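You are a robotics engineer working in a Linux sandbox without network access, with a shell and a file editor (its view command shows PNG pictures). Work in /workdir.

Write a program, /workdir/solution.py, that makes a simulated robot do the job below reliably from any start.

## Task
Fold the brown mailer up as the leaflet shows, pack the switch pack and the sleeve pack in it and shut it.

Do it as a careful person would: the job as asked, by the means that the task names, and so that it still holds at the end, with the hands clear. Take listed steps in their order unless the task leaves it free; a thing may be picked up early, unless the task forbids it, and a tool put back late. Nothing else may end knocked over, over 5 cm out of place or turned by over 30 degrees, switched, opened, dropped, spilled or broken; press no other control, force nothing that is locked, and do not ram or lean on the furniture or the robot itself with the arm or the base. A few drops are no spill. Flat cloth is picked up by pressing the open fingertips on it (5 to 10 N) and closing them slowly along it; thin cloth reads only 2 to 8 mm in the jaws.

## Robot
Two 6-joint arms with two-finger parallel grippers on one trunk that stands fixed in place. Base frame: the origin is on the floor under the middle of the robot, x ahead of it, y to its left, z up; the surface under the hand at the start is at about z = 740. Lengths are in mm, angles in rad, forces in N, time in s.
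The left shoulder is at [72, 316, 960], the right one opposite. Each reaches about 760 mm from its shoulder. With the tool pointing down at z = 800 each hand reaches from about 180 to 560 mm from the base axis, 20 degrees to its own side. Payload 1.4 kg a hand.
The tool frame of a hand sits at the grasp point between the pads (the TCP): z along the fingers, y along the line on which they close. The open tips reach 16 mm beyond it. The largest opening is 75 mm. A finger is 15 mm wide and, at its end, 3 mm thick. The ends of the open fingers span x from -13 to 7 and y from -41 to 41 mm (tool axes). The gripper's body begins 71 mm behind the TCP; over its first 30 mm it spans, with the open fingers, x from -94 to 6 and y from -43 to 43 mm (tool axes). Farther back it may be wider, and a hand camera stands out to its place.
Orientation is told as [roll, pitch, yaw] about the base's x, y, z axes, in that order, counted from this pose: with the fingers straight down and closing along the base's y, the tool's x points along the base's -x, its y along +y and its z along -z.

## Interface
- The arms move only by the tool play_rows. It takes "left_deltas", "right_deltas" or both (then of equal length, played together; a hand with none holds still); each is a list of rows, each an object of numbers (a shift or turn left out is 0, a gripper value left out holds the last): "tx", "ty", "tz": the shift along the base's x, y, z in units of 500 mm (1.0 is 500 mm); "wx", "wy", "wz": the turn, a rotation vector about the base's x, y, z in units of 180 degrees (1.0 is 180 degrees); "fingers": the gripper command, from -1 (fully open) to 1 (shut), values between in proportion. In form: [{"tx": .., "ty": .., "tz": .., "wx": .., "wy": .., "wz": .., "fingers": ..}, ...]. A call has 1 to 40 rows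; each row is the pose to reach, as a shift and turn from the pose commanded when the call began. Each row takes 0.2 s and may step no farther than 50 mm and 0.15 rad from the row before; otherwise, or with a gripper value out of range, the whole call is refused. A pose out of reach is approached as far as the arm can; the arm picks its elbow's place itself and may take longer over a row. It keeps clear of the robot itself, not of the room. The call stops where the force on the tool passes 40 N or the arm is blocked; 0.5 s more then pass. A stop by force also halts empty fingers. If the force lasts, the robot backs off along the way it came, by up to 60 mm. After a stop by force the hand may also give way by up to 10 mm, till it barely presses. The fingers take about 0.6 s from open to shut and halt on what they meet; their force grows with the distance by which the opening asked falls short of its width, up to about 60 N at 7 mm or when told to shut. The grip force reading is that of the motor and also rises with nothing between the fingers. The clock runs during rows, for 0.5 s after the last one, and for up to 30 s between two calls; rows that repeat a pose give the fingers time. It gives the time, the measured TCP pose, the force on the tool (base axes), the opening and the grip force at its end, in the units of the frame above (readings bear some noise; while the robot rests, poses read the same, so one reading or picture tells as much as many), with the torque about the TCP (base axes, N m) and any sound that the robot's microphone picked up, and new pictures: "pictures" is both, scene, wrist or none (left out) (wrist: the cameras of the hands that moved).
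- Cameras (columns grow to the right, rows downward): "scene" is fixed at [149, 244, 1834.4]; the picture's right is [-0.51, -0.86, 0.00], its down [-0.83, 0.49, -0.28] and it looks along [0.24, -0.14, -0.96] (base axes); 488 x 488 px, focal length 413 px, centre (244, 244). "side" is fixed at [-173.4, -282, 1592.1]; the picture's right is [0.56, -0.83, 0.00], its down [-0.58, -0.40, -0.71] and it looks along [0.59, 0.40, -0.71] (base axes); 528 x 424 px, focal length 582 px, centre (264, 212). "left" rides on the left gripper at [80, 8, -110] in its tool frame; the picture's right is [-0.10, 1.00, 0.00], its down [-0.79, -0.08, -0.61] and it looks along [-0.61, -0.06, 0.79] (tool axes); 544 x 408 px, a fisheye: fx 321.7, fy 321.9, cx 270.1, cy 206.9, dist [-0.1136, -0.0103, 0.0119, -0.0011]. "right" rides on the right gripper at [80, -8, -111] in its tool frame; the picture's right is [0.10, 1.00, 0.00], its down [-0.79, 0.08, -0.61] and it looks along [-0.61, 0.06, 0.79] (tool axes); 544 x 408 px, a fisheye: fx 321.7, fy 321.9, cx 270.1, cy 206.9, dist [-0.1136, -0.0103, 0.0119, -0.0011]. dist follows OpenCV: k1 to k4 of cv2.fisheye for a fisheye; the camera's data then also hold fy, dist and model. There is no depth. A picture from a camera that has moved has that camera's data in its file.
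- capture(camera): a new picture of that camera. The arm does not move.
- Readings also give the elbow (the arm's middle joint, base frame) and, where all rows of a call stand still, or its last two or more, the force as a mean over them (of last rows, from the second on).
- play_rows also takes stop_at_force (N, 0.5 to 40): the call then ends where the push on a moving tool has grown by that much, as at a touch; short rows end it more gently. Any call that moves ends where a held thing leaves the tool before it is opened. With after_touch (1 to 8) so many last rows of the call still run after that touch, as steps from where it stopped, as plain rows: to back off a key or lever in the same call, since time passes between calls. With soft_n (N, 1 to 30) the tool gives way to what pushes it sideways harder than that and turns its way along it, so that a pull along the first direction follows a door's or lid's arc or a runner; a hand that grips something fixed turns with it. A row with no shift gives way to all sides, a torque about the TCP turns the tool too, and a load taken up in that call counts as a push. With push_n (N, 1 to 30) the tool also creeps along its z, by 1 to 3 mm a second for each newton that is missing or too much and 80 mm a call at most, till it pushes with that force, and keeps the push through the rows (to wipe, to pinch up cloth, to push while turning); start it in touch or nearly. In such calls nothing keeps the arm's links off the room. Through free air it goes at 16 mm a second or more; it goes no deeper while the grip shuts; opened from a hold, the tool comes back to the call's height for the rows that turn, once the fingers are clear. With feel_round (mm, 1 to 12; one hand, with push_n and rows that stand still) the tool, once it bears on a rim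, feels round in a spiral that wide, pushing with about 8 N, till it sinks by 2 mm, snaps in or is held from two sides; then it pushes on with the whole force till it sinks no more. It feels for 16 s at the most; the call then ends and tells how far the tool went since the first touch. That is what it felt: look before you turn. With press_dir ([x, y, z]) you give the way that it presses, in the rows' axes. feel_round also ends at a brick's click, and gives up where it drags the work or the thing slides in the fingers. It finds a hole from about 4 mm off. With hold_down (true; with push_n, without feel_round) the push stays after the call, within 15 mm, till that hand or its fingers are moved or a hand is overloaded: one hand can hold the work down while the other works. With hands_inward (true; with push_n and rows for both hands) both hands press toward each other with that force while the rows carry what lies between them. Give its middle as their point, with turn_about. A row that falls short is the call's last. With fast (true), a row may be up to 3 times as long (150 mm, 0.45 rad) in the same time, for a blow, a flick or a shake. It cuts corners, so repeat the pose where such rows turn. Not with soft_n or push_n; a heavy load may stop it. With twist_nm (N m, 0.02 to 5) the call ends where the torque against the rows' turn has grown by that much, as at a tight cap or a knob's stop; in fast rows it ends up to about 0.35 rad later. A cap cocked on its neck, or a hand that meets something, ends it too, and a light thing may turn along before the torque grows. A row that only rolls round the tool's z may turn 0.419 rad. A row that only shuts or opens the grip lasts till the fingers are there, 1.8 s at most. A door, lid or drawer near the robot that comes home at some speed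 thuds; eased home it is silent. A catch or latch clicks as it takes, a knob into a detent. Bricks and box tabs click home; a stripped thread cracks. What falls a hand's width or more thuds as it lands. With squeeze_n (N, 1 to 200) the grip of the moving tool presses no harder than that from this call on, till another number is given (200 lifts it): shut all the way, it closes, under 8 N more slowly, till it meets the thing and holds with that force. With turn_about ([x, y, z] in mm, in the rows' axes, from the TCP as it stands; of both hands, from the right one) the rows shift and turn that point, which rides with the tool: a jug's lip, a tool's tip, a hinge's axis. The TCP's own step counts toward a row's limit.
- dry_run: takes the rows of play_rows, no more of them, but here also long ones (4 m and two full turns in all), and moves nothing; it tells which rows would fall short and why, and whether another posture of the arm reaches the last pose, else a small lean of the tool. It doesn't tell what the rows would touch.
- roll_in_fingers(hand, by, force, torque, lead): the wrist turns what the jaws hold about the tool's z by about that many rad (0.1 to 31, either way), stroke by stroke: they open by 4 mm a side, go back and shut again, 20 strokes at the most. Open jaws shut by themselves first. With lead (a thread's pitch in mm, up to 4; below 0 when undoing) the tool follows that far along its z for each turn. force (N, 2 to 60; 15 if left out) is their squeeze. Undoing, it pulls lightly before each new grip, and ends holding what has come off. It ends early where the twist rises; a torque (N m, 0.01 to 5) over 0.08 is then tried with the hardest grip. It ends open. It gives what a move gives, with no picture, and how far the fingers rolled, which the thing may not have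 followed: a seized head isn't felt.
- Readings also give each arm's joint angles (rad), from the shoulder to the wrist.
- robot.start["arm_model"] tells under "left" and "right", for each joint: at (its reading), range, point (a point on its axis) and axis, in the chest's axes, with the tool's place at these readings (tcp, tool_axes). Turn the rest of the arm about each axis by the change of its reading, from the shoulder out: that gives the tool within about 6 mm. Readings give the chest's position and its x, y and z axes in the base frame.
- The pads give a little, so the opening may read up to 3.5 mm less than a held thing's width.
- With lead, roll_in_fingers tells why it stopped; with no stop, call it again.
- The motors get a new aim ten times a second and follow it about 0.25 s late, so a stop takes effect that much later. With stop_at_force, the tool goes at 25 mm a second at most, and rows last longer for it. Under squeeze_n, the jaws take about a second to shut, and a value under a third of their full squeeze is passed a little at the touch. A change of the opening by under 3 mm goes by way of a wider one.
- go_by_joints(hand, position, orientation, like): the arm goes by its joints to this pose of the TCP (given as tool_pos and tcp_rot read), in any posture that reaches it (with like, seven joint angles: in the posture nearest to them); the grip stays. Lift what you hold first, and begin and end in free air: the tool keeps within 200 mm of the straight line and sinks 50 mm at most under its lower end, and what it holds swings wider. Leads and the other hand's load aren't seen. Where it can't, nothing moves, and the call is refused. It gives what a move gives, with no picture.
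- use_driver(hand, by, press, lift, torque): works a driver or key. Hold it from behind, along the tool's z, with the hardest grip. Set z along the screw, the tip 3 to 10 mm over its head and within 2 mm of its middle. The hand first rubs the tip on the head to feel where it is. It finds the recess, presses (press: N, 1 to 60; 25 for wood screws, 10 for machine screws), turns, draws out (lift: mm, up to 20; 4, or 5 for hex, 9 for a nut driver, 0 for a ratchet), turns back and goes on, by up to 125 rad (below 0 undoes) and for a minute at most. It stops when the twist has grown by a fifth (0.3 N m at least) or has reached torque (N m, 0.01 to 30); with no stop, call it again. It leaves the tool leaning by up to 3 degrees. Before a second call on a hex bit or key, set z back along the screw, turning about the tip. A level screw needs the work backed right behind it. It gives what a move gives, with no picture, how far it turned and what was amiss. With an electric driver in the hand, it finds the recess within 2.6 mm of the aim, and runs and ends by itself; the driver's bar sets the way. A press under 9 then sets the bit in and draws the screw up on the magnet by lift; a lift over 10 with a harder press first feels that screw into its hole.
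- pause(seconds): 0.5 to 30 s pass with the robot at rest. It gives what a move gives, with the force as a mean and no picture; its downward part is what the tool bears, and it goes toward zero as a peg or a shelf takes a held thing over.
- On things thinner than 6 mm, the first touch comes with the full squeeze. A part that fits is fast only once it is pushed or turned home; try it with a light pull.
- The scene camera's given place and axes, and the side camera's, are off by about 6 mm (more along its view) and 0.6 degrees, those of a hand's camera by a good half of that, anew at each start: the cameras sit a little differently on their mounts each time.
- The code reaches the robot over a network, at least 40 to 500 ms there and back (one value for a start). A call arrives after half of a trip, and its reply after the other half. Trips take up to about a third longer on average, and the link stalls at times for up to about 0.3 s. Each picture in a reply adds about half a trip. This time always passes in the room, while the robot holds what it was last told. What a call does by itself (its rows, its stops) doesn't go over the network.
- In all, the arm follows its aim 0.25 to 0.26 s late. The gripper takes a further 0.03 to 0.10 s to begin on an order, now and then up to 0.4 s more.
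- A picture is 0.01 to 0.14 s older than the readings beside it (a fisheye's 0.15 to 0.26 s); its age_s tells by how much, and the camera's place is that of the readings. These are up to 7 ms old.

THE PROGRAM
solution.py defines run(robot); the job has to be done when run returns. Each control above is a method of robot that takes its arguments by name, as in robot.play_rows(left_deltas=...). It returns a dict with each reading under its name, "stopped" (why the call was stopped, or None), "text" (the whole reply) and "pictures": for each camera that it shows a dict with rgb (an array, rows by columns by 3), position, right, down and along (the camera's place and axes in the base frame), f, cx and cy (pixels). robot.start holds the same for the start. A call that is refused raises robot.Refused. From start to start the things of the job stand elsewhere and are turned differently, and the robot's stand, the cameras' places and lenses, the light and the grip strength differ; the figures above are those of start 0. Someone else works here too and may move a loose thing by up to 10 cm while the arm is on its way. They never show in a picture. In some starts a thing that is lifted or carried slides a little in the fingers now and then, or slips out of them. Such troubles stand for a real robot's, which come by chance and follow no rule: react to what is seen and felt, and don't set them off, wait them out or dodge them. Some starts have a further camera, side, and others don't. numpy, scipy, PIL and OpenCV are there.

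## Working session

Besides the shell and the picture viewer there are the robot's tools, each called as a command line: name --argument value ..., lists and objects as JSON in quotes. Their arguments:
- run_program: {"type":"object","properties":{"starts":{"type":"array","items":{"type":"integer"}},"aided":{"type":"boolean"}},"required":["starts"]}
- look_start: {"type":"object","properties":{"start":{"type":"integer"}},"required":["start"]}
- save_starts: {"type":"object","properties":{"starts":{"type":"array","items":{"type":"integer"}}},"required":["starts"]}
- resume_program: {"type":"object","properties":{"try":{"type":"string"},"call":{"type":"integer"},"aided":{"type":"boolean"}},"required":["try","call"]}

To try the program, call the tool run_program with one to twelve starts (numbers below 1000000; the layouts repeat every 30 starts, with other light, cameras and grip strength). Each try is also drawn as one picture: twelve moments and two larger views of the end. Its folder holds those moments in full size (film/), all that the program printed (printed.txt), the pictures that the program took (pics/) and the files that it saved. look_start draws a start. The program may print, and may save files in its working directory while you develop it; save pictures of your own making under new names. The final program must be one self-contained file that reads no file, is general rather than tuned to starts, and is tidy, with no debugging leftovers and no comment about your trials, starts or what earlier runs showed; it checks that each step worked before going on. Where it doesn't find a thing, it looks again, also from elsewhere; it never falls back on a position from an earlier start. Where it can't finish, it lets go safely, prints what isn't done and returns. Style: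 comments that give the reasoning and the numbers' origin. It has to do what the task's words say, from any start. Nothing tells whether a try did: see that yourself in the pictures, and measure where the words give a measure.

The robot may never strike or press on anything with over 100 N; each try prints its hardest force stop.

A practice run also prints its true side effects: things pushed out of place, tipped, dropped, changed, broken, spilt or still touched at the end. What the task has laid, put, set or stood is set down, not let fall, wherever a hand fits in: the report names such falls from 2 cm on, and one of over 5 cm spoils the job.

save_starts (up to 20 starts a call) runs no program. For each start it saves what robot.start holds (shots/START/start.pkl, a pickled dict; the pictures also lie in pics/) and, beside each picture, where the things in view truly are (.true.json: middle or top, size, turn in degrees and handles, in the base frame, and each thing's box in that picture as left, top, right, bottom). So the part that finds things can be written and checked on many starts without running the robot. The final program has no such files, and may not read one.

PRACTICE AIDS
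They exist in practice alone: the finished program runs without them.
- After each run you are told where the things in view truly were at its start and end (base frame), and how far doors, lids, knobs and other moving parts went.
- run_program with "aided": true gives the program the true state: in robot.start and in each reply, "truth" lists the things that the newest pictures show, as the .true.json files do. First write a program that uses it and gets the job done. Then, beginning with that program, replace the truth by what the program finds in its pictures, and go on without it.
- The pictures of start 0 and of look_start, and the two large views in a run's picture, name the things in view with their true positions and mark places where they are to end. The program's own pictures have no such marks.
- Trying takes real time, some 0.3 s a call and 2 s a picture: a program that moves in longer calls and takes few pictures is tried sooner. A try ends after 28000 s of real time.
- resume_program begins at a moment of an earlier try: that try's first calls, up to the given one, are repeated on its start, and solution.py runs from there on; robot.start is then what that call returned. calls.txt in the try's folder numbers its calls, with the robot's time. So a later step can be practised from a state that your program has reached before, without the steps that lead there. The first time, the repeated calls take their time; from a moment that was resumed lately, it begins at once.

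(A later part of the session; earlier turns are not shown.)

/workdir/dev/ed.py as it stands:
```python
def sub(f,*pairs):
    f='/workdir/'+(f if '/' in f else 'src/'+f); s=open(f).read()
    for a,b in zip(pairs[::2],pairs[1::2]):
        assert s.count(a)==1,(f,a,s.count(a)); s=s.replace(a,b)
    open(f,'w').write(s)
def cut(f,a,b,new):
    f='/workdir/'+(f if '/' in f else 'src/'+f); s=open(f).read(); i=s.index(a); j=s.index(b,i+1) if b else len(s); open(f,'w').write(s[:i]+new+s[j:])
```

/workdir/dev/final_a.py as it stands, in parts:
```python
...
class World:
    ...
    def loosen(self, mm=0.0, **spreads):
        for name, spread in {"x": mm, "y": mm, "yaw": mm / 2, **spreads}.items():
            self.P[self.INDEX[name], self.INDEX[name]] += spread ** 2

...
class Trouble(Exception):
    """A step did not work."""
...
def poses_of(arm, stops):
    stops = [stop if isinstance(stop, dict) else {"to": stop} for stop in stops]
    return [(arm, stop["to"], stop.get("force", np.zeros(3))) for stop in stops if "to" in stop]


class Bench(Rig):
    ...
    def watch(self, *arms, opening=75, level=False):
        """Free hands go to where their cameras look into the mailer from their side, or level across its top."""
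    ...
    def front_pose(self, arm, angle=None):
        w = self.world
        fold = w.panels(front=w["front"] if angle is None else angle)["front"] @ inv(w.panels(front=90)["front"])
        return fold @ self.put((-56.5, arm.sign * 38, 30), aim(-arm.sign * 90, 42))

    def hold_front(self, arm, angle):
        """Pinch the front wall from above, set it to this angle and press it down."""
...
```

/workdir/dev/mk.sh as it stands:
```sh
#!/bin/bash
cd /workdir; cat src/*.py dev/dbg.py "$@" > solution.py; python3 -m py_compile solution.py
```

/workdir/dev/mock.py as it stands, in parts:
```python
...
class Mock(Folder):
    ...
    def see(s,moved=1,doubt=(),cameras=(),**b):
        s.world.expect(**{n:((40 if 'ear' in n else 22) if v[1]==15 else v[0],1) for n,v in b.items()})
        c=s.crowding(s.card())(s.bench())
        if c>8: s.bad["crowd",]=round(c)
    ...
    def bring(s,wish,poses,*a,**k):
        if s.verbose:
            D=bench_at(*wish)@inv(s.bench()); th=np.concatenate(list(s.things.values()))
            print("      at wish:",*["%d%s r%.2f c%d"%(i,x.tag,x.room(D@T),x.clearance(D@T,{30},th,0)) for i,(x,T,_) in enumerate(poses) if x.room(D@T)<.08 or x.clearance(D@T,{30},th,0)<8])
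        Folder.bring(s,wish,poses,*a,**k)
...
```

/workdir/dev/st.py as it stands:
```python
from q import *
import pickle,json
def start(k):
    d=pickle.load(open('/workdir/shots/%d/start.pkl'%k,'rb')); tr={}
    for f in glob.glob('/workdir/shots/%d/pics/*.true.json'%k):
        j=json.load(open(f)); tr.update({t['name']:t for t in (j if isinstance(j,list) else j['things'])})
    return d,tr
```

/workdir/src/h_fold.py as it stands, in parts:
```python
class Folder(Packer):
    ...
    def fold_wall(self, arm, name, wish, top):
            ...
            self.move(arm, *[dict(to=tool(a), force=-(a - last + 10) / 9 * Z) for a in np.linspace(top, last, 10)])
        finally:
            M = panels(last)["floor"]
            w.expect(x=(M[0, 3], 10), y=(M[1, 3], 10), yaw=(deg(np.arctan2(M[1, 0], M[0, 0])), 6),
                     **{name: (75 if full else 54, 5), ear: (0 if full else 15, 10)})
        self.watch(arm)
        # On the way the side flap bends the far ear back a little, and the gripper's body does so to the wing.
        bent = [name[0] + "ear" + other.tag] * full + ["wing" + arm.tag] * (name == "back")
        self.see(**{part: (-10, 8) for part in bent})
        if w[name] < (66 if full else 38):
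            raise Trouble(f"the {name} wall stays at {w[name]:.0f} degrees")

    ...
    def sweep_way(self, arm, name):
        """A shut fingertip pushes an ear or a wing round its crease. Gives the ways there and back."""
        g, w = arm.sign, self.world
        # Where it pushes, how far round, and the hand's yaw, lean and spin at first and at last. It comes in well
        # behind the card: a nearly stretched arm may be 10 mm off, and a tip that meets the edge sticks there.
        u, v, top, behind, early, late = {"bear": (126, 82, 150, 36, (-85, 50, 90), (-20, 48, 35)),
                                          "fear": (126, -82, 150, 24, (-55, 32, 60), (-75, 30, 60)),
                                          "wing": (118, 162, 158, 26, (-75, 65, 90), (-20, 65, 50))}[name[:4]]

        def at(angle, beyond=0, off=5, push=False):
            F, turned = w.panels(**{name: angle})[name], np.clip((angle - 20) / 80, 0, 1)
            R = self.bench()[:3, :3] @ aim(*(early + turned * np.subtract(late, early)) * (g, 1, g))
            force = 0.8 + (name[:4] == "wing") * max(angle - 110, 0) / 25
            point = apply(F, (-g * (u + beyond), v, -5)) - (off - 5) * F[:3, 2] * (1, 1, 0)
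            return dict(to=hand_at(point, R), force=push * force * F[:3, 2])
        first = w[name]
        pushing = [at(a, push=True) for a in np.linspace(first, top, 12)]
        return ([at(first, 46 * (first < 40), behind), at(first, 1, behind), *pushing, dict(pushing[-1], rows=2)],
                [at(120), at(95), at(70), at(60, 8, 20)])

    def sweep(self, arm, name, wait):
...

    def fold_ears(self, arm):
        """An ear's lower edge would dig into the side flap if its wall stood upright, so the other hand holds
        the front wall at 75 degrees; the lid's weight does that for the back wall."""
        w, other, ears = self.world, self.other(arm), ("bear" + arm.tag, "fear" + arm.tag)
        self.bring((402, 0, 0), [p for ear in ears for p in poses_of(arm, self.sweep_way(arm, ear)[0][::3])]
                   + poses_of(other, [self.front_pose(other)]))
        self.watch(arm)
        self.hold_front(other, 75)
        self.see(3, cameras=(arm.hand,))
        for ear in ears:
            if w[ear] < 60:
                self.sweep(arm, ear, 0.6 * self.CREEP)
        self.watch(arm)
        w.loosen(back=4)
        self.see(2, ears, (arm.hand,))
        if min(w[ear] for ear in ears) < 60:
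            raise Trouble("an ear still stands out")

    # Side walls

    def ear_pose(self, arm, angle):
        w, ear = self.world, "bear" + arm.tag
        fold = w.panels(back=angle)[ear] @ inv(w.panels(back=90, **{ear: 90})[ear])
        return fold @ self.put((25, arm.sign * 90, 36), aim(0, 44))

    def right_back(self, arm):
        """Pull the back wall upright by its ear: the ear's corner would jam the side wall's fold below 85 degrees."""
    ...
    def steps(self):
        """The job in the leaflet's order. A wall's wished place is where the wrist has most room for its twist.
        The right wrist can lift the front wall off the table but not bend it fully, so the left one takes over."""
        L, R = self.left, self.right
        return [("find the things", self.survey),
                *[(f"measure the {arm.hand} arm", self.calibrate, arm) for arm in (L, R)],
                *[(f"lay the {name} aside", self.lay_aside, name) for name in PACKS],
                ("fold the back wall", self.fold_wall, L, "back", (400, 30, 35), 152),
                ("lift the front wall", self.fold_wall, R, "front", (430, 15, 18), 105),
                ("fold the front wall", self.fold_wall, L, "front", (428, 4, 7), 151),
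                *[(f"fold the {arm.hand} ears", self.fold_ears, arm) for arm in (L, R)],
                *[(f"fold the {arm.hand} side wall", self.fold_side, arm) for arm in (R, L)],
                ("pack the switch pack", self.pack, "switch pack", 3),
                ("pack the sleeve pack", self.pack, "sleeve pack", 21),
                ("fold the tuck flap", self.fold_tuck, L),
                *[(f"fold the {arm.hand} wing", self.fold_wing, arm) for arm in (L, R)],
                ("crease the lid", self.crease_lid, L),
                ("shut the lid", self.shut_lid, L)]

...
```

```bash
cd /workdir; bash dev/mk.sh; cd dev; (timeout 560 python3 mock.py $(seq 0 14) > m0.txt 2>&1 &  timeout 560 python3 mock.py $(seq 15 29) > m1.txt 2>&1; wait); cat m0.txt m1.txt | grep -c edge; cat m0.txt m1.txt | grep -B1 'ears\|!!\|side wall' | cut -c1-170
```

```text
37
start 0
   fold the right ears [432. -15.  -3.] t480 cpu2 d1 R thing fold_ears/sweep=-7 
   fold the left side wall [405.   0.   0.] t661 cpu2 d0 L arm fold_side/latch=-1 
--
start 1
   fold the left side wall [412.   0.   3.] t659 cpu2 d0 L arm fold_side/latch=-5 
--
start 2
   fold the left side wall [412.   0.   3.] t624 cpu2 d0 L arm fold_side/latch=-5 
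--
start 3
   fold the left side wall [412.   0.   3.] t634 cpu2 d0 L arm fold_side/latch=-5 
--
start 4
   fold the left side wall [412.   0.   3.] t642 cpu2 d0 L arm fold_side/latch=-5 
--
start 5
   fold the left side wall [412.   0.   3.] t696 cpu2 d0 L arm fold_side/latch=-5 
--
start 6
   fold the left side wall [412.   0.   3.] t620 cpu2 d0 L arm fold_side/latch=-5 
--
start 7
   fold the left side wall [412.   0.   3.] t637 cpu2 d0 L arm fold_side/latch=-5 
--
start 8
   fold the left side wall [412.   0.   3.] t630 cpu2 d0 L arm fold_side/latch=-5 
--
start 9
   fold the left side wall [412.   0.   3.] t616 cpu2 d0 L arm fold_side/latch=-5 
--
   find the things [368.  95. -21.] t9 cpu0 d0 L thing stand_back/travel=-22 L arm stand_back/travel=-17 
   fold the left side wall [412.   0.   3.] t605 cpu2 d0 L arm fold_side/latch=-5 
--
start 11
   fold the left side wall [412.   0.   3.] t630 cpu2 d0 L arm fold_side/latch=-5 
--
start 12
   fold the left side wall [412.   0.   3.] t634 cpu2 d0 L arm fold_side/latch=-5 
--
start 13
   fold the left side wall [412.   0.   3.] t652 cpu2 d0 L arm fold_side/latch=-5 
--
   find the things [363. -32. -30.] t7 cpu0 d0 R thing stand_back/travel=-25 R arm stand_back/travel=-20 
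   fold the left side wall [412.   0.   3.] t632 cpu2 d0 L arm fold_side/latch=-5 
--
start 15
   fold the left side wall [412.   0.   3.] t634 cpu2 d0 L arm fold_side/latch=-5 
--
start 16
   fold the left side wall [412.   0.   3.] t645 cpu2 d0 L arm fold_side/latch=-5 
--
start 17
   fold the left side wall [412.   0.   3.] t651 cpu2 d0 L arm fold_side/latch=-5 
--
   find the things [418. -23.  19.] t10 cpu1 d0 L thing stand_back/travel=-54 L arm stand_back/travel=-49 
   fold the left side wall [412.   0.   3.] t636 cpu2 d0 L arm fold_side/latch=-5 
--
start 19
   fold the left side wall [412.   0.   3.] t663 cpu2 d0 L arm fold_side/latch=-5 
--
start 20
   fold the left side wall [412.   0.   3.] t633 cpu2 d0 L arm fold_side/latch=-5 
--
start 21
   fold the left side wall [412.   0.   3.] t641 cpu2 d0 L arm fold_side/latch=-5 
--
start 22
   fold the left side wall [412.   0.   3.] t648 cpu2 d0 L arm fold_side/latch=-5 
--
   find the things [432.  86.  -7.] t9 cpu0 d0 L thing stand_back/travel=-44 L arm stand_back/travel=-39 
   fold the left side wall [412.   0.   3.] t623 cpu2 d0 L arm fold_side/latch=-5 
--
start 24
   fold the left side wall [412.   0.   3.] t624 cpu2 d0 L arm fold_side/latch=-5 
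--
start 25
   fold the left side wall [412.   0.   3.] t604 cpu2 d0 L arm fold_side/latch=-5 
--
   find the things [392.  27.  14.] t9 cpu0 d0 L thing stand_back/travel=-17 L arm stand_back/travel=-12 
   fold the left side wall [412.   0.   3.] t605 cpu2 d0 L arm fold_side/latch=-5 
--
start 27
   fold the left side wall [412.   0.   3.] t585 cpu2 d0 L arm fold_side/latch=-5 
--
start 28
   fold the left side wall [412.   0.   3.] t617 cpu2 d0 L arm fold_side/latch=-5 
--
start 29
   fold the left side wall [412.   0.   3.] t623 cpu2 d0 L arm fold_side/latch=-5 
```

```bash
cd /workdir/dev; python3 mock.py 0 v | grep -B1 "ears\|side wall" | cut -c1-200; cat ../src/f_setup.py | sed -n 1,96p
```

```text
      at wish: 5L r0.46 c5
   fold the left ears [412.   0.   0.] t402 cpu1 d1 
      at wish: 0R r0.67 c5 5R r0.41 c-7
   fold the right ears [432. -15.  -3.] t480 cpu2 d1 R thing fold_ears/sweep=-7 
      at wish:
   fold the right side wall [405.   0.   0.] t585 cpu2 d1 
      at wish:
   fold the left side wall [405.   0.   0.] t661 cpu2 d0 L arm fold_side/latch=-1 


class Setup(Bench):
    """Finding the things, and measuring the arms against the flat blank."""

    def stand_back(self, *arms):
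        """The arms fold up and swing outwards as far as is safe, where they hide least from the scene camera."""
        for arm in arms:
            self.release(arm)
            poses = [pose(turn(Z, arm.sign * yaw), (60, arm.sign * 300, 975)) @ hand_at(195 * X, aim(0, 8))
                     for yaw in range(80, 0, -10)]
            points = self.obstacles(arm)
            self.travel(arm, max(poses, key=lambda T: min(arm.clearance(T, {75}, points), 20)), 75)

    def note_table(self, view):
        """Furniture may stand beyond the table's ends, so the arms stay within 5 cm of them."""
        self.table = Table(view)
        self.things = {"leaflet": self.table.leaflet, "tray": self.table.tray}
        for arm, end in zip((self.right, self.left), self.table.ends):
            arm.bound = max(arm.bound, min(abs(end), 620) + 50)

    def survey(self):
        w = self.world
        w.expect(x=(430, 15), y=(30, 15))       # only the middle of the search, which covers all that the arms reach
        self.note_table(self.view("scene"))
        self.stand_back(self.left, self.right)
        for camera in self.fixed:
            view = self.view(camera)
            score, x, y, yaw = find_mailer(view, w, 300, np.arange(-180, 180, 3.0))
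            if score > 0.5:
                w.expect(x=(x, 15), y=(y, 15), yaw=(yaw, 4))
                w.fit([view])
                self.overview = [view]
                return self.note_things()
        raise Trouble("the flat mailer is not to be seen")

    def note_things(self):
        """Read the table and the packs from the survey's picture, with the camera's place as it is now known."""
        view = self.overview[0]
        view.T = self.world.camera(view)
        self.note_table(view)
        self.packs = {}
        for name in PACKS:
            self.note_pack(name, find_pack(view, name, (450, 0), 620))

    def note_pack(self, name, T):
        self.packs[name] = T
        self.things.pop(name, None)
        if T is not None:
            half = PACKS[name][0] / 2
            self.things[name] = apply(T, lattice(-half, half, 10))

    def seat_camera(self, arm, view):
        """Find how the hand's camera sits on its mount from where it sees the two open fingertips."""
        mount = self.given_mount[arm.hand]
        tips = finger_tips(view, mount, 75)
        if tips is None:
            return False
        model = [(5, s * 38.5, 15.5) for s in (1, -1)]
        fit = optimize.least_squares(lambda d: (view.project(mount @ pose(None, d), model) - tips).ravel(), np.zeros(3))
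        if abs(fit.fun).max() > 2 or abs(fit.x).max() > 16:
            return False
        self.world.mount[arm.hand] = mount @ pose(None, fit.x)
        return True

    def viewpoint(self, arm, back, height, yaw, lean, spin):
        """A pose over the middle of the blank, leaning more or standing farther back where it must."""
        g, middle, points = arm.sign, apply(self.bench(), 45 * X), self.obstacles(arm)
        away = middle - (60, 300 * g, TABLE)
        bearing = deg(np.arctan2(away[1], away[0]))
        poses = [hand_at(middle - (back + farther) * unit(away) + height * Z,
                         aim(bearing + g * yaw, lean + more, g * spin))
                 for farther in (0, 25, -25, 50, -50, 80, -80, 120) for more in range(0, 31, 6)]
        return next((T for T in poses if arm.room(T) > 0.2 and arm.clearance(T, {75}, points) > 35), arm.goal)

    def calibrate(self, arm):
        """The joints read up to 4 degrees wrong, which is some 3 cm at the fingers. The blank's outline is known,
        so pictures of it from six postures give these errors, to about half a millimetre at the fingers."""
        w, seated, good = self.world, False, 0
        postures = ((-20, 90, 0, 25, 0), (0, 60, -50, 40, 30), (30, 70, 0, 10, 70), (-40, 60, 0, 45, 0),
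                    (20, 60, 45, 35, -50), (60, 50, 0, 0, -75))
        for posture in postures * 2:
            self.travel(arm, self.viewpoint(arm, *posture), 0 if seated else 75)
            self.track()
            view, before = self.view(arm.hand), w.saved()
            seated = seated or self.seat_camera(arm, view)
            if seated and w.fit([view], rounds=12) > 0.7:
                good += 1
            else:
                w.restore(before)
            arm.goal = arm.now()
            if good == len(postures):
                self.measured += 1
                self.note_things()
                return self.rest(arm)
        raise Trouble(f"the {arm.hand} hand's camera does not make out the blank")
```

View /workdir/start0/pics/000_scene.png

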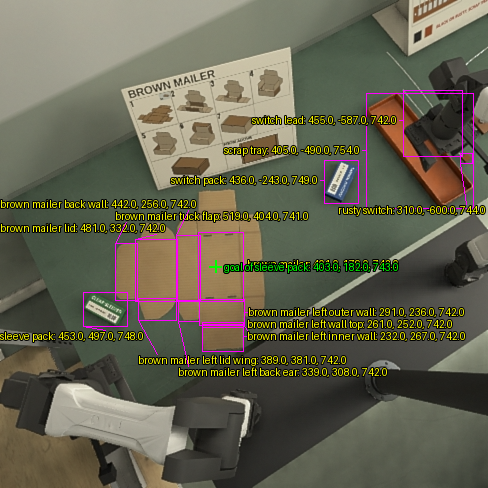

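```bash
cd /workdir/dev; python3 - <<'E'
from ed import *
cut('h_fold.py','    def fold_ears(self, arm):','    # Side walls','''    def fold_ear(self, arm, wall, x):
        """An ear's lower edge would dig into the side flap if its wall stood upright, so the other hand holds
        the front wall at 75 degrees; the lid's weight does that for the back wall."""
        w, other, ear = self.world, self.other(arm), wall[0] + "ear" + arm.tag
        if w[ear] >= 60:
            return
        self.bring((x, 0, 0), poses_of(arm, self.sweep_way(arm, ear)[0]) + poses_of(other, [self.front_pose(other)]))
        self.watch(arm)
        self.hold_front(other, 75)
        self.see(3, cameras=(arm.hand,))
        self.sweep(arm, ear, 0.6 * self.CREEP)
        self.watch(arm)
        w.loosen(back=4)
        self.see(2, (ear,), (arm.hand,))
        if w[ear] < 60:
            raise Trouble("the ear still stands out")

''')
sub('h_fold.py','''                *[(f"fold the {arm.hand} ears", self.fold_ears, arm) for arm in (L, R)],
''','''                *[(f"fold the {arm.hand} {wall} ear", self.fold_ear, arm, wall, x)
                  for arm, x in ((L, 414), (R, 400)) for wall in ("back", "front")],
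''','(126, -82, 150, 24,','(126, -82, 150, 21,','(126, 82, 150, 36,','(126, 82, 150, 35,','part: (-10, 8)','part: (-9, 8)')
E
(python3 mock.py 0 v > m0.txt & python3 mock.py 29 v > m1.txt; wait); cat m0.txt m1.txt | grep -B1 " ear \|side wall\|!!" | cut -c1-200
```

```text
      at wish:
   fold the left back ear [414.   0.   0.] t382 cpu1 d1 
      at wish:
   fold the left front ear [414.   0.   0.] t410 cpu0 d0 
      at wish: 1R r0.68 c5
   fold the right back ear [400.   0.  -3.] t467 cpu1 d1 
      at wish: 0R r0.41 c-5 1R r0.48 c1
   fold the right front ear [410.   0.   3.] t521 cpu1 d1 
      at wish:
   fold the right side wall [410.   0.   3.] t600 cpu1 d0 
      at wish:
   fold the left side wall [410.   0.   3.] t675 cpu2 d0 L arm fold_side/latch=-5 
--
      at wish:
   fold the left back ear [414.   0.   0.] t369 cpu1 d1 
      at wish:
   fold the left front ear [414.   0.   0.] t396 cpu0 d0 
      at wish:
   fold the right back ear [414.   0.   0.] t443 cpu1 d0 
      at wish: 0R r0.41 c-5 1R r0.48 c1
   fold the right front ear [414.   0.   0.] t471 cpu0 d0 
      at wish:
   fold the right side wall [414.   0.   0.] t550 cpu1 d0 
      at wish:
   fold the left side wall [414.   0.   0.] t625 cpu1 d0 
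```

```bash
cd /workdir; bash dev/mk.sh
```

```text
(no output)
```

run_program --starts '[90,100,101,102,103,104,105,106,107,108,109,110]' --aided true

```text
start 90: the program ran to its end; ended at 1296 s after 540 calls; force stops 0; side effects: none; picture: runs/099_start90/film.png
truly, at the start (base frame, mm): brown mailer middle [401.0, 179.0, 742.0], turned -28.0 degrees; switch pack middle [436.0, -243.0, 749.0], turned 123.0 degrees; brown mailer inside top [403.0, 182.0, 743.0], turned -28.0 degrees; sleeve pack middle [453.0, 497.0, 748.0], turned -148.0 degrees; scrap tray middle [405.0, -490.0, 754.0], turned -90.0 degrees; rusty switch middle [310.0, -600.0, 744.0], turned -85.0 degrees; switch lead middle [455.0, -587.0, 742.0]; bright switch middle [450.0, -625.0, 744.0], turned -96.0 degrees; brown mailer left lid wing middle [389.0, 381.0, 742.0], turned to -0.0 degrees (shut 90.0, open 0.0); brown mailer left inner wall middle [232.0, 267.0, 742.0], turned to -0.0 degrees (shut 90.0, open 0.0); brown mailer left back ear middle [339.0, 308.0, 742.0], turned to -0.0 degrees (shut 90.0, open 0.0); brown mailer left wall top middle [261.0, 252.0, 742.0], turned to -0.0 degrees (shut 90.0, open 0.0); brown mailer left outer wall middle [291.0, 236.0, 742.0], turned to -0.0 degrees (shut 90.0, open 0.0); switch lead middle [596.0, -627.0, 742.0]; brown mailer lid middle [481.0, 332.0, 742.0], turned to 0.0 degrees (shut 90.0, open 0.0); brown mailer tuck flap middle [519.0, 404.0, 741.0], turned to 0.0 degrees (shut 90.0, open 0.0)
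truly, at the end (base frame, mm): brown mailer middle [430.0, 21.0, 741.0], turned -105.0 degrees; scrap tray middle [405.0, -490.0, 754.0], turned -90.0 degrees; rusty switch middle [310.0, -600.0, 744.0], turned -85.0 degrees; switch lead middle [455.0, -587.0, 742.0]; bright switch middle [450.0, -625.0, 744.0], turned -96.0 degrees; brown mailer left wall top middle [453.0, 108.0, 803.0], turned to 88.3 degrees (shut 90.0, open 0.0); brown mailer left outer wall middle [453.0, 111.0, 772.0], turned to 89.5 degrees (shut 90.0, open 0.0); brown mailer left inner wall middle [452.0, 104.0, 773.0], turned to 91.0 degrees (shut 90.0, open 0.0); brown mailer right wall top middle [407.0, -67.0, 803.0], turned to 87.8 degrees (shut 90.0, open 0.0); brown mailer right outer wall middle [406.0, -70.0, 772.0], turned to 89.5 degrees (shut 90.0, open 0.0); brown mailer right inner wall middle [408.0, -63.0, 773.0], turned to 91.6 degrees (shut 90.0, open 0.0); brown mailer front wall middle [375.0, 35.0, 772.0], turned to 89.1 degrees (shut 90.0, open 0.0); brown mailer right lid wing middle [410.0, -58.0, 778.0], turned to 91.5 degrees (shut 90.0, open 0.0); brown mailer lid middle [430.0, 21.0, 800.0], turned to 91.2 degrees (shut 90.0, open 0.0); switch lead middle [596.0, -627.0, 742.0]
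truly, parts that move: brown mailer left lid wing turns from 90 (shut) to 0 (open) degrees: -0 at the start, -37 to 154.1 on the way, 91.4 at the end; brown mailer left inner wall turns from 90 (shut) to 0 (open) degrees: -0 at the start, -1.5 to 110.9 on the way, 91 at the end; brown mailer left back ear turns from 90 (shut) to 0 (open) degrees: -0 at the start, -24.1 to 146 on the way, 89.5 at the end; brown mailer left wall top turns from 90 (shut) to 0 (open) degrees: -0 at the start, -0.9 to 98 on the way, 88.3 at the end; brown mailer left outer wall turns from 90 (shut) to 0 (open) degrees: -0 at the start, -0.3 to 90.4 on the way, 89.5 at the end; brown mailer lid turns from 90 (shut) to 0 (open) degrees: 0 at the start, -20.6 to 91.2 on the way, 91.2 at the end; brown mailer tuck flap turns from 90 (shut) to 0 (open) degrees: 0 at the start, -1.1 to 112.2 on the way, 88.4 at the end; brown mailer left front ear turns from 90 (shut) to 0 (open) degrees: -0 at the start, -24.5 to 160 on the way, 89.5 at the end
The mailer is folded, packed and shut.

start 100: the program ran to its end; ended at 1266 s after 533 calls; force stops 0; side effects: none; picture: runs/099_start100/film.png
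truly, at the start (base frame, mm): brown mailer middle [368.0, 95.0, 742.0], turned -111.0 degrees; switch pack middle [349.0, -347.0, 749.0], turned 149.0 degrees; brown mailer inside top [372.0, 94.0, 743.0], turned -111.0 degrees; sleeve pack middle [510.0, 352.0, 748.0], turned -170.0 degrees; scrap tray middle [455.0, -590.0, 754.0], turned -90.0 degrees; brown mailer left front ear middle [330.0, 234.0, 742.0], turned to -0.0 degrees (shut 90.0, open 0.0); rusty switch middle [360.0, -700.0, 744.0], turned -85.0 degrees; brown mailer left inner wall middle [438.0, 273.0, 742.0], turned to -0.0 degrees (shut 90.0, open 0.0); brown mailer left wall top middle [426.0, 242.0, 742.0], turned to -0.0 degrees (shut 90.0, open 0.0); brown mailer left outer wall middle [413.0, 211.0, 742.0], turned to -0.0 degrees (shut 90.0, open 0.0); switch lead middle [505.0, -687.0, 742.0]; brown mailer right inner wall middle [298.0, -83.0, 742.0], turned to -0.0 degrees (shut 90.0, open 0.0); bright switch middle [500.0, -725.0, 744.0], turned -96.0 degrees; brown mailer front wall middle [287.0, 127.0, 742.0], turned to -0.0 degrees (shut 90.0, open 0.0); brown mailer right wall top middle [310.0, -52.0, 742.0], turned to -0.0 degrees (shut 90.0, open 0.0)
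truly, at the end (base frame, mm): brown mailer middle [423.0, 2.0, 741.0], turned -94.0 degrees; scrap tray middle [455.0, -590.0, 754.0], turned -90.0 degrees; rusty switch middle [360.0, -700.0, 744.0], turned -85.0 degrees; brown mailer right wall top middle [417.0, -88.0, 803.0], turned to 83.9 degrees (shut 90.0, open 0.0); brown mailer left wall top middle [429.0, 92.0, 803.0], turned to 84.4 degrees (shut 90.0, open 0.0); brown mailer right outer wall middle [417.0, -91.0, 772.0], turned to 89.6 degrees (shut 90.0, open 0.0); brown mailer left outer wall middle [429.0, 96.0, 772.0], turned to 89.6 degrees (shut 90.0, open 0.0); brown mailer right inner wall middle [417.0, -84.0, 773.0], turned to 95.4 degrees (shut 90.0, open 0.0); brown mailer left inner wall middle [428.0, 89.0, 773.0], turned to 94.8 degrees (shut 90.0, open 0.0); switch lead middle [505.0, -687.0, 742.0]; bright switch middle [500.0, -725.0, 744.0], turned -96.0 degrees; brown mailer front wall middle [366.0, 6.0, 772.0], turned to 89.1 degrees (shut 90.0, open 0.0); brown mailer tuck flap middle [369.0, 6.0, 771.0], turned to 88.1 degrees (shut 90.0, open 0.0); brown mailer lid middle [423.0, 2.0, 800.0], turned to 91.4 degrees (shut 90.0, open 0.0)
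truly, parts that move: brown mailer left front ear turns from 90 (shut) to 0 (open) degrees: -0 at the start, -25 to 157.3 on the way, 89.5 at the end; brown mailer left inner wall turns from 90 (shut) to 0 (open) degrees: -0 at the start, -0.2 to 110.5 on the way, 94.8 at the end; brown mailer left wall top turns from 90 (shut) to 0 (open) degrees: -0 at the start, -1 to 98.1 on the way, 84.4 at the end; brown mailer left outer wall turns from 90 (shut) to 0 (open) degrees: -0 at the start, -0.1 to 90.4 on the way, 89.6 at the end; brown mailer right inner wall turns from 90 (shut) to 0 (open) degrees: -0 at the start, -0.2 to 111 on the way, 95.4 at the end; brown mailer front wall turns from 90 (shut) to 0 (open) degrees: -0 at the start, -0 to 148.1 on the way, 89.1 at the end; brown mailer right wall top turns from 90 (shut) to 0 (open) degrees: -0 at the start, -0.9 to 98.3 on the way, 83.9 at the end; brown mailer left back ear turns from 90 (shut) to 0 (open) degrees: -0 at the start, -21.6 to 148 on the way, 89.5 at the end
The mailer is folded, packed and shut.

start 101: the program ran to its end; ended at 1294 s after 507 calls; force stops 0; side effects: none; picture: runs/099_start101/film.png
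truly, at the start (base frame, mm): brown mailer middle [424.0, -9.0, 742.0], turned -51.0 degrees; switch pack middle [539.0, -273.0, 749.0], turned -59.0 degrees; brown mailer inside top [427.0, -6.0, 743.0], turned -51.0 degrees; sleeve pack middle [487.0, 331.0, 748.0], turned -177.0 degrees; brown mailer left wall top middle [325.0, 114.0, 742.0], turned to -0.0 degrees (shut 90.0, open 0.0); brown mailer left inner wall middle [304.0, 140.0, 742.0], turned to -0.0 degrees (shut 90.0, open 0.0); brown mailer left outer wall middle [346.0, 88.0, 742.0], turned to -0.0 degrees (shut 90.0, open 0.0); brown mailer front wall middle [356.0, -63.0, 742.0], turned to -0.0 degrees (shut 90.0, open 0.0); brown mailer left front ear middle [285.0, 27.0, 742.0], turned to -0.0 degrees (shut 90.0, open 0.0); brown mailer left back ear middle [419.0, 134.0, 742.0], turned to -0.0 degrees (shut 90.0, open 0.0); brown mailer right front ear middle [429.0, -152.0, 742.0], turned to -0.0 degrees (shut 90.0, open 0.0); brown mailer left lid wing middle [493.0, 181.0, 742.0], turned to -0.0 degrees (shut 90.0, open 0.0); brown mailer back wall middle [492.0, 46.0, 742.0], turned to -0.0 degrees (shut 90.0, open 0.0); brown mailer right outer wall middle [501.0, -106.0, 742.0], turned to -0.0 degrees (shut 90.0, open 0.0); brown mailer right wall top middle [523.0, -132.0, 742.0], turned to -0.0 degrees (shut 90.0, open 0.0); brown mailer right inner wall middle [543.0, -158.0, 742.0], turned to -0.0 degrees (shut 90.0, open 0.0)
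truly, at the end (base frame, mm): brown mailer middle [432.0, 4.0, 741.0], turned -97.0 degrees; scrap tray middle [455.0, -540.0, 754.0], turned -90.0 degrees; rusty switch middle [360.0, -650.0, 744.0], turned -85.0 degrees; switch lead middle [505.0, -637.0, 742.0]; brown mailer right wall top middle [422.0, -86.0, 802.0], turned to 90.5 degrees (shut 90.0, open 0.0); brown mailer left wall top middle [443.0, 94.0, 803.0], turned to 88.7 degrees (shut 90.0, open 0.0); brown mailer right outer wall middle [422.0, -89.0, 772.0], turned to 89.5 degrees (shut 90.0, open 0.0); brown mailer left outer wall middle [443.0, 97.0, 772.0], turned to 89.5 degrees (shut 90.0, open 0.0); brown mailer right inner wall middle [423.0, -82.0, 772.0], turned to 88.8 degrees (shut 90.0, open 0.0); brown mailer left inner wall middle [442.0, 90.0, 773.0], turned to 90.6 degrees (shut 90.0, open 0.0); brown mailer right lid wing middle [424.0, -77.0, 778.0], turned to 91.5 degrees (shut 90.0, open 0.0); brown mailer left lid wing middle [442.0, 84.0, 778.0], turned to 92.7 degrees (shut 90.0, open 0.0); bright switch middle [500.0, -675.0, 744.0], turned -96.0 degrees; brown mailer front wall middle [376.0, 11.0, 772.0], turned to 89.1 degrees (shut 90.0, open 0.0); brown mailer tuck flap middle [379.0, 10.0, 771.0], turned to 88.4 degrees (shut 90.0, open 0.0)
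truly, parts that move: brown mailer left wall top turns from 90 (shut) to 0 (open) degrees: -0 at the start, -0.8 to 98.3 on the way, 88.7 at the end; brown mailer left inner wall turns from 90 (shut) to 0 (open) degrees: -0 at the start, -0 to 111.6 on the way, 90.6 at the end; brown mailer left outer wall turns from 90 (shut) to 0 (open) degrees: -0 at the start, -1.1 to 90 on the way, 89.5 at the end; brown mailer front wall turns from 90 (shut) to 0 (open) degrees: -0 at the start, -0.1 to 148 on the way, 89.1 at the end; brown mailer left front ear turns from 90 (shut) to 0 (open) degrees: -0 at the start, -25 to 155.7 on the way, 89.5 at the end; brown mailer left back ear turns from 90 (shut) to 0 (open) degrees: -0 at the start, -20.1 to 146.8 on the way, 89.5 at the end; brown mailer right front ear turns from 90 (shut) to 0 (open) degrees: -0 at the start, -28.7 to 156.6 on the way, 89.5 at the end; brown mailer left lid wing turns from 90 (shut) to 0 (open) degrees: -0 at the start, -31.6 to 155.1 on the way, 92.7 at the end
The mailer is folded, packed and shut.

start 102: the program ran to its end; ended at 1340 s after 582 calls; force stops 0; side effects: none; picture: runs/099_start102/film.png
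truly, at the start (base frame, mm): brown mailer middle [356.0, 150.0, 742.0], turned -47.0 degrees; switch pack middle [352.0, -152.0, 749.0], turned -17.0 degrees; brown mailer inside top [359.0, 153.0, 743.0], turned -47.0 degrees; sleeve pack middle [304.0, 571.0, 748.0], turned -170.0 degrees; brown mailer front wall middle [293.0, 91.0, 742.0], turned to -0.0 degrees (shut 90.0, open 0.0); brown mailer right front ear middle [373.0, 8.0, 742.0], turned to -0.0 degrees (shut 90.0, open 0.0); brown mailer left back ear middle [340.0, 292.0, 742.0], turned to -0.0 degrees (shut 90.0, open 0.0); brown mailer left inner wall middle [225.0, 289.0, 742.0], turned to -0.0 degrees (shut 90.0, open 0.0); brown mailer left lid wing middle [410.0, 345.0, 742.0], turned to -0.0 degrees (shut 90.0, open 0.0); brown mailer left wall top middle [248.0, 265.0, 742.0], turned to -0.0 degrees (shut 90.0, open 0.0); brown mailer left front ear middle [215.0, 175.0, 742.0], turned to -0.0 degrees (shut 90.0, open 0.0); brown mailer left outer wall middle [271.0, 240.0, 742.0], turned to -0.0 degrees (shut 90.0, open 0.0); brown mailer right outer wall middle [442.0, 60.0, 742.0], turned to -0.0 degrees (shut 90.0, open 0.0); brown mailer right wall top middle [465.0, 35.0, 742.0], turned to -0.0 degrees (shut 90.0, open 0.0); brown mailer right inner wall middle [488.0, 11.0, 742.0], turned to -0.0 degrees (shut 90.0, open 0.0); brown mailer back wall middle [420.0, 210.0, 742.0], turned to -0.0 degrees (shut 90.0, open 0.0)
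truly, at the end (base frame, mm): brown mailer middle [433.0, -9.0, 741.0], turned -102.0 degrees; scrap tray middle [405.0, -440.0, 754.0], turned -90.0 degrees; rusty switch middle [310.0, -550.0, 744.0], turned -85.0 degrees; switch lead middle [455.0, -537.0, 742.0]; bright switch middle [450.0, -575.0, 744.0], turned -96.0 degrees; brown mailer right wall top middle [415.0, -98.0, 803.0], turned to 82.0 degrees (shut 90.0, open 0.0); brown mailer right outer wall middle [414.0, -101.0, 772.0], turned to 89.6 degrees (shut 90.0, open 0.0); brown mailer left wall top middle [452.0, 79.0, 803.0], turned to 88.9 degrees (shut 90.0, open 0.0); brown mailer right inner wall middle [416.0, -94.0, 773.0], turned to 97.3 degrees (shut 90.0, open 0.0); brown mailer right lid wing middle [418.0, -89.0, 778.0], turned to 91.6 degrees (shut 90.0, open 0.0); brown mailer left outer wall middle [452.0, 82.0, 772.0], turned to 89.5 degrees (shut 90.0, open 0.0); brown mailer left inner wall middle [451.0, 75.0, 773.0], turned to 90.4 degrees (shut 90.0, open 0.0); switch lead middle [596.0, -577.0, 742.0]; brown mailer front wall middle [378.0, 2.0, 772.0], turned to 89.1 degrees (shut 90.0, open 0.0); brown mailer tuck flap middle [381.0, 2.0, 771.0], turned to 88.2 degrees (shut 90.0, open 0.0)
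truly, parts that move: brown mailer front wall turns from 90 (shut) to 0 (open) degrees: -0 at the start, -0 to 147.8 on the way, 89.1 at the end; brown mailer right front ear turns from 90 (shut) to 0 (open) degrees: -0 at the start, -28.1 to 154.1 on the way, 89.5 at the end; brown mailer left back ear turns from 90 (shut) to 0 (open) degrees: -0 at the start, -21.8 to 146.7 on the way, 89.5 at the end; brown mailer left inner wall turns from 90 (shut) to 0 (open) degrees: -0 at the start, -0.5 to 111 on the way, 90.4 at the end; brown mailer left lid wing turns from 90 (shut) to 0 (open) degrees: -0 at the start, -38.7 to 154.4 on the way, 91.9 at the end; brown mailer left wall top turns from 90 (shut) to 0 (open) degrees: -0 at the start, -0.8 to 98.1 on the way, 88.9 at the end; brown mailer left front ear turns from 90 (shut) to 0 (open) degrees: -0 at the start, -24.5 to 154.9 on the way, 89.5 at the end; brown mailer left outer wall turns from 90 (shut) to 0 (open) degrees: -0 at the start, -0.1 to 90 on the way, 89.5 at the end
The mailer is folded, packed and shut.

start 103: the program ran to its end; ended at 1346 s after 510 calls; force stops 0; side effects: none; picture: runs/099_start103/film.png
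truly, at the start (base frame, mm): brown mailer middle [459.0, 46.0, 742.0], turned -137.0 degrees; switch pack middle [384.0, -263.0, 749.0], turned -144.0 degrees; brown mailer inside top [461.0, 43.0, 743.0], turned -137.0 degrees; sleeve pack middle [370.0, 447.0, 748.0], turned 133.0 degrees; brown mailer right inner wall middle [319.0, -84.0, 742.0], turned to -0.0 degrees (shut 90.0, open 0.0); brown mailer right wall top middle [343.0, -62.0, 742.0], turned to -0.0 degrees (shut 90.0, open 0.0); brown mailer right outer wall middle [368.0, -39.0, 742.0], turned to -0.0 degrees (shut 90.0, open 0.0); brown mailer right back ear middle [433.0, -95.0, 742.0], turned to -0.0 degrees (shut 90.0, open 0.0); brown mailer right front ear middle [316.0, 30.0, 742.0], turned to -0.0 degrees (shut 90.0, open 0.0); brown mailer right lid wing middle [501.0, -152.0, 742.0], turned to -0.0 degrees (shut 90.0, open 0.0); brown mailer front wall middle [399.0, 109.0, 742.0], turned to -0.0 degrees (shut 90.0, open 0.0); brown mailer left front ear middle [484.0, 187.0, 742.0], turned to -0.0 degrees (shut 90.0, open 0.0); brown mailer back wall middle [518.0, -18.0, 742.0], turned to -0.0 degrees (shut 90.0, open 0.0); brown mailer lid middle [577.0, -80.0, 742.0], turned to 0.0 degrees (shut 90.0, open 0.0); brown mailer left outer wall middle [549.0, 131.0, 742.0], turned to -0.0 degrees (shut 90.0, open 0.0); brown mailer left wall top middle [574.0, 154.0, 742.0], turned to -0.0 degrees (shut 90.0, open 0.0)
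truly, at the end (base frame, mm): brown mailer middle [417.0, 3.0, 741.0], turned -94.0 degrees; scrap tray middle [455.0, -540.0, 754.0], turned -90.0 degrees; rusty switch middle [360.0, -650.0, 744.0], turned -85.0 degrees; brown mailer right wall top middle [412.0, -87.0, 803.0], turned to 84.6 degrees (shut 90.0, open 0.0); brown mailer left wall top middle [423.0, 93.0, 803.0], turned to 89.0 degrees (shut 90.0, open 0.0); switch lead middle [505.0, -637.0, 742.0]; brown mailer right outer wall middle [411.0, -90.0, 772.0], turned to 89.6 degrees (shut 90.0, open 0.0); brown mailer left outer wall middle [423.0, 97.0, 772.0], turned to 89.5 degrees (shut 90.0, open 0.0); brown mailer right inner wall middle [412.0, -83.0, 773.0], turned to 94.7 degrees (shut 90.0, open 0.0); brown mailer left inner wall middle [423.0, 90.0, 773.0], turned to 90.3 degrees (shut 90.0, open 0.0); bright switch middle [500.0, -675.0, 744.0], turned -96.0 degrees; brown mailer front wall middle [360.0, 7.0, 772.0], turned to 89.1 degrees (shut 90.0, open 0.0); brown mailer tuck flap middle [364.0, 7.0, 771.0], turned to 88.1 degrees (shut 90.0, open 0.0); brown mailer lid middle [418.0, 3.0, 800.0], turned to 91.4 degrees (shut 90.0, open 0.0)
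truly, parts that move: brown mailer right inner wall turns from 90 (shut) to 0 (open) degrees: -0 at the start, -1.2 to 111.1 on the way, 94.7 at the end; brown mailer right wall top turns from 90 (shut) to 0 (open) degrees: -0 at the start, -0.8 to 98.3 on the way, 84.6 at the end; brown mailer right outer wall turns from 90 (shut) to 0 (open) degrees: -0 at the start, -7.9 to 90.4 on the way, 89.6 at the end; brown mailer right back ear turns from 90 (shut) to 0 (open) degrees: -0 at the start, -27.8 to 145.5 on the way, 89.5 at the end; brown mailer right front ear turns from 90 (shut) to 0 (open) degrees: -0 at the start, -28 to 152.3 on the way, 89.5 at the end; brown mailer right lid wing turns from 90 (shut) to 0 (open) degrees: -0 at the start, -0 to 150.9 on the way, 90.1 at the end; brown mailer front wall turns from 90 (shut) to 0 (open) degrees: -0 at the start, -0 to 147.8 on the way, 89.1 at the end; brown mailer left front ear turns from 90 (shut) to 0 (open) degrees: -0 at the start, -24.1 to 153.1 on the way, 89.5 at the end
The mailer is folded, packed and shut.

start 104: the program ran to its end; ended at 1354 s after 525 calls; force stops 0; side effects: none; picture: runs/099_start104/film.png
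truly, at the start (base frame, mm): brown mailer middle [363.0, -32.0, 742.0], turned -120.0 degrees; switch pack middle [531.0, -328.0, 749.0], turned 23.0 degrees; brown mailer inside top [366.0, -34.0, 743.0], turned -120.0 degrees; sleeve pack middle [558.0, 260.0, 748.0], turned 81.0 degrees; rusty switch middle [360.0, -650.0, 744.0], turned -85.0 degrees; scrap tray middle [455.0, -540.0, 754.0], turned -90.0 degrees; brown mailer right inner wall middle [266.0, -197.0, 742.0], turned to -0.0 degrees (shut 90.0, open 0.0); switch lead middle [505.0, -637.0, 742.0]; bright switch middle [500.0, -675.0, 744.0], turned -96.0 degrees; brown mailer right wall top middle [283.0, -168.0, 742.0], turned to -0.0 degrees (shut 90.0, open 0.0); brown mailer right back ear middle [379.0, -175.0, 742.0], turned to -0.0 degrees (shut 90.0, open 0.0); brown mailer right lid wing middle [459.0, -210.0, 742.0], turned to -0.0 degrees (shut 90.0, open 0.0); brown mailer right outer wall middle [300.0, -139.0, 742.0], turned to -0.0 degrees (shut 90.0, open 0.0); brown mailer left front ear middle [347.0, 110.0, 742.0], turned to -0.0 degrees (shut 90.0, open 0.0); brown mailer left inner wall middle [460.0, 133.0, 742.0], turned to -0.0 degrees (shut 90.0, open 0.0); brown mailer right front ear middle [231.0, -88.0, 742.0], turned to -0.0 degrees (shut 90.0, open 0.0)
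truly, at the end (base frame, mm): brown mailer middle [431.0, -11.0, 741.0], turned -94.0 degrees; scrap tray middle [455.0, -540.0, 754.0], turned -90.0 degrees; rusty switch middle [360.0, -650.0, 744.0], turned -85.0 degrees; brown mailer right wall top middle [425.0, -101.0, 803.0], turned to 84.0 degrees (shut 90.0, open 0.0); switch lead middle [505.0, -637.0, 742.0]; brown mailer right outer wall middle [425.0, -104.0, 772.0], turned to 89.6 degrees (shut 90.0, open 0.0); brown mailer left wall top middle [438.0, 79.0, 803.0], turned to 84.8 degrees (shut 90.0, open 0.0); brown mailer right inner wall middle [426.0, -97.0, 773.0], turned to 95.2 degrees (shut 90.0, open 0.0); brown mailer left outer wall middle [438.0, 82.0, 772.0], turned to 89.6 degrees (shut 90.0, open 0.0); bright switch middle [500.0, -675.0, 744.0], turned -96.0 degrees; brown mailer left inner wall middle [437.0, 75.0, 773.0], turned to 94.5 degrees (shut 90.0, open 0.0); brown mailer front wall middle [375.0, -7.0, 772.0], turned to 89.1 degrees (shut 90.0, open 0.0); brown mailer tuck flap middle [378.0, -7.0, 771.0], turned to 88.2 degrees (shut 90.0, open 0.0)
truly, parts that move: brown mailer right inner wall turns from 90 (shut) to 0 (open) degrees: -0 at the start, -0.6 to 111.5 on the way, 95.2 at the end; brown mailer right wall top turns from 90 (shut) to 0 (open) degrees: -0 at the start, -1.1 to 98.5 on the way, 84 at the end; brown mailer right back ear turns from 90 (shut) to 0 (open) degrees: -0 at the start, -27.1 to 144.4 on the way, 89.5 at the end; brown mailer right lid wing turns from 90 (shut) to 0 (open) degrees: -0 at the start, -0 to 155.5 on the way, 92.4 at the end; brown mailer right outer wall turns from 90 (shut) to 0 (open) degrees: -0 at the start, -8.6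 to 90.4 on the way, 89.6 at the end; brown mailer left front ear turns from 90 (shut) to 0 (open) degrees: -0 at the start, -24.9 to 153.6 on the way, 89.5 at the end; brown mailer left inner wall turns from 90 (shut) to 0 (open) degrees: -0 at the start, -0.4 to 111 on the way, 94.5 at the end; brown mailer right front ear turns from 90 (shut) to 0 (open) degrees: -0 at the start, -29.4 to 149.8 on the way, 89.5 at the end
The mailer is folded, packed and shut.

start 105: the program ran to its end; ended at 1272 s after 524 calls; force stops 0; side effects: none; picture: runs/099_start105/film.png
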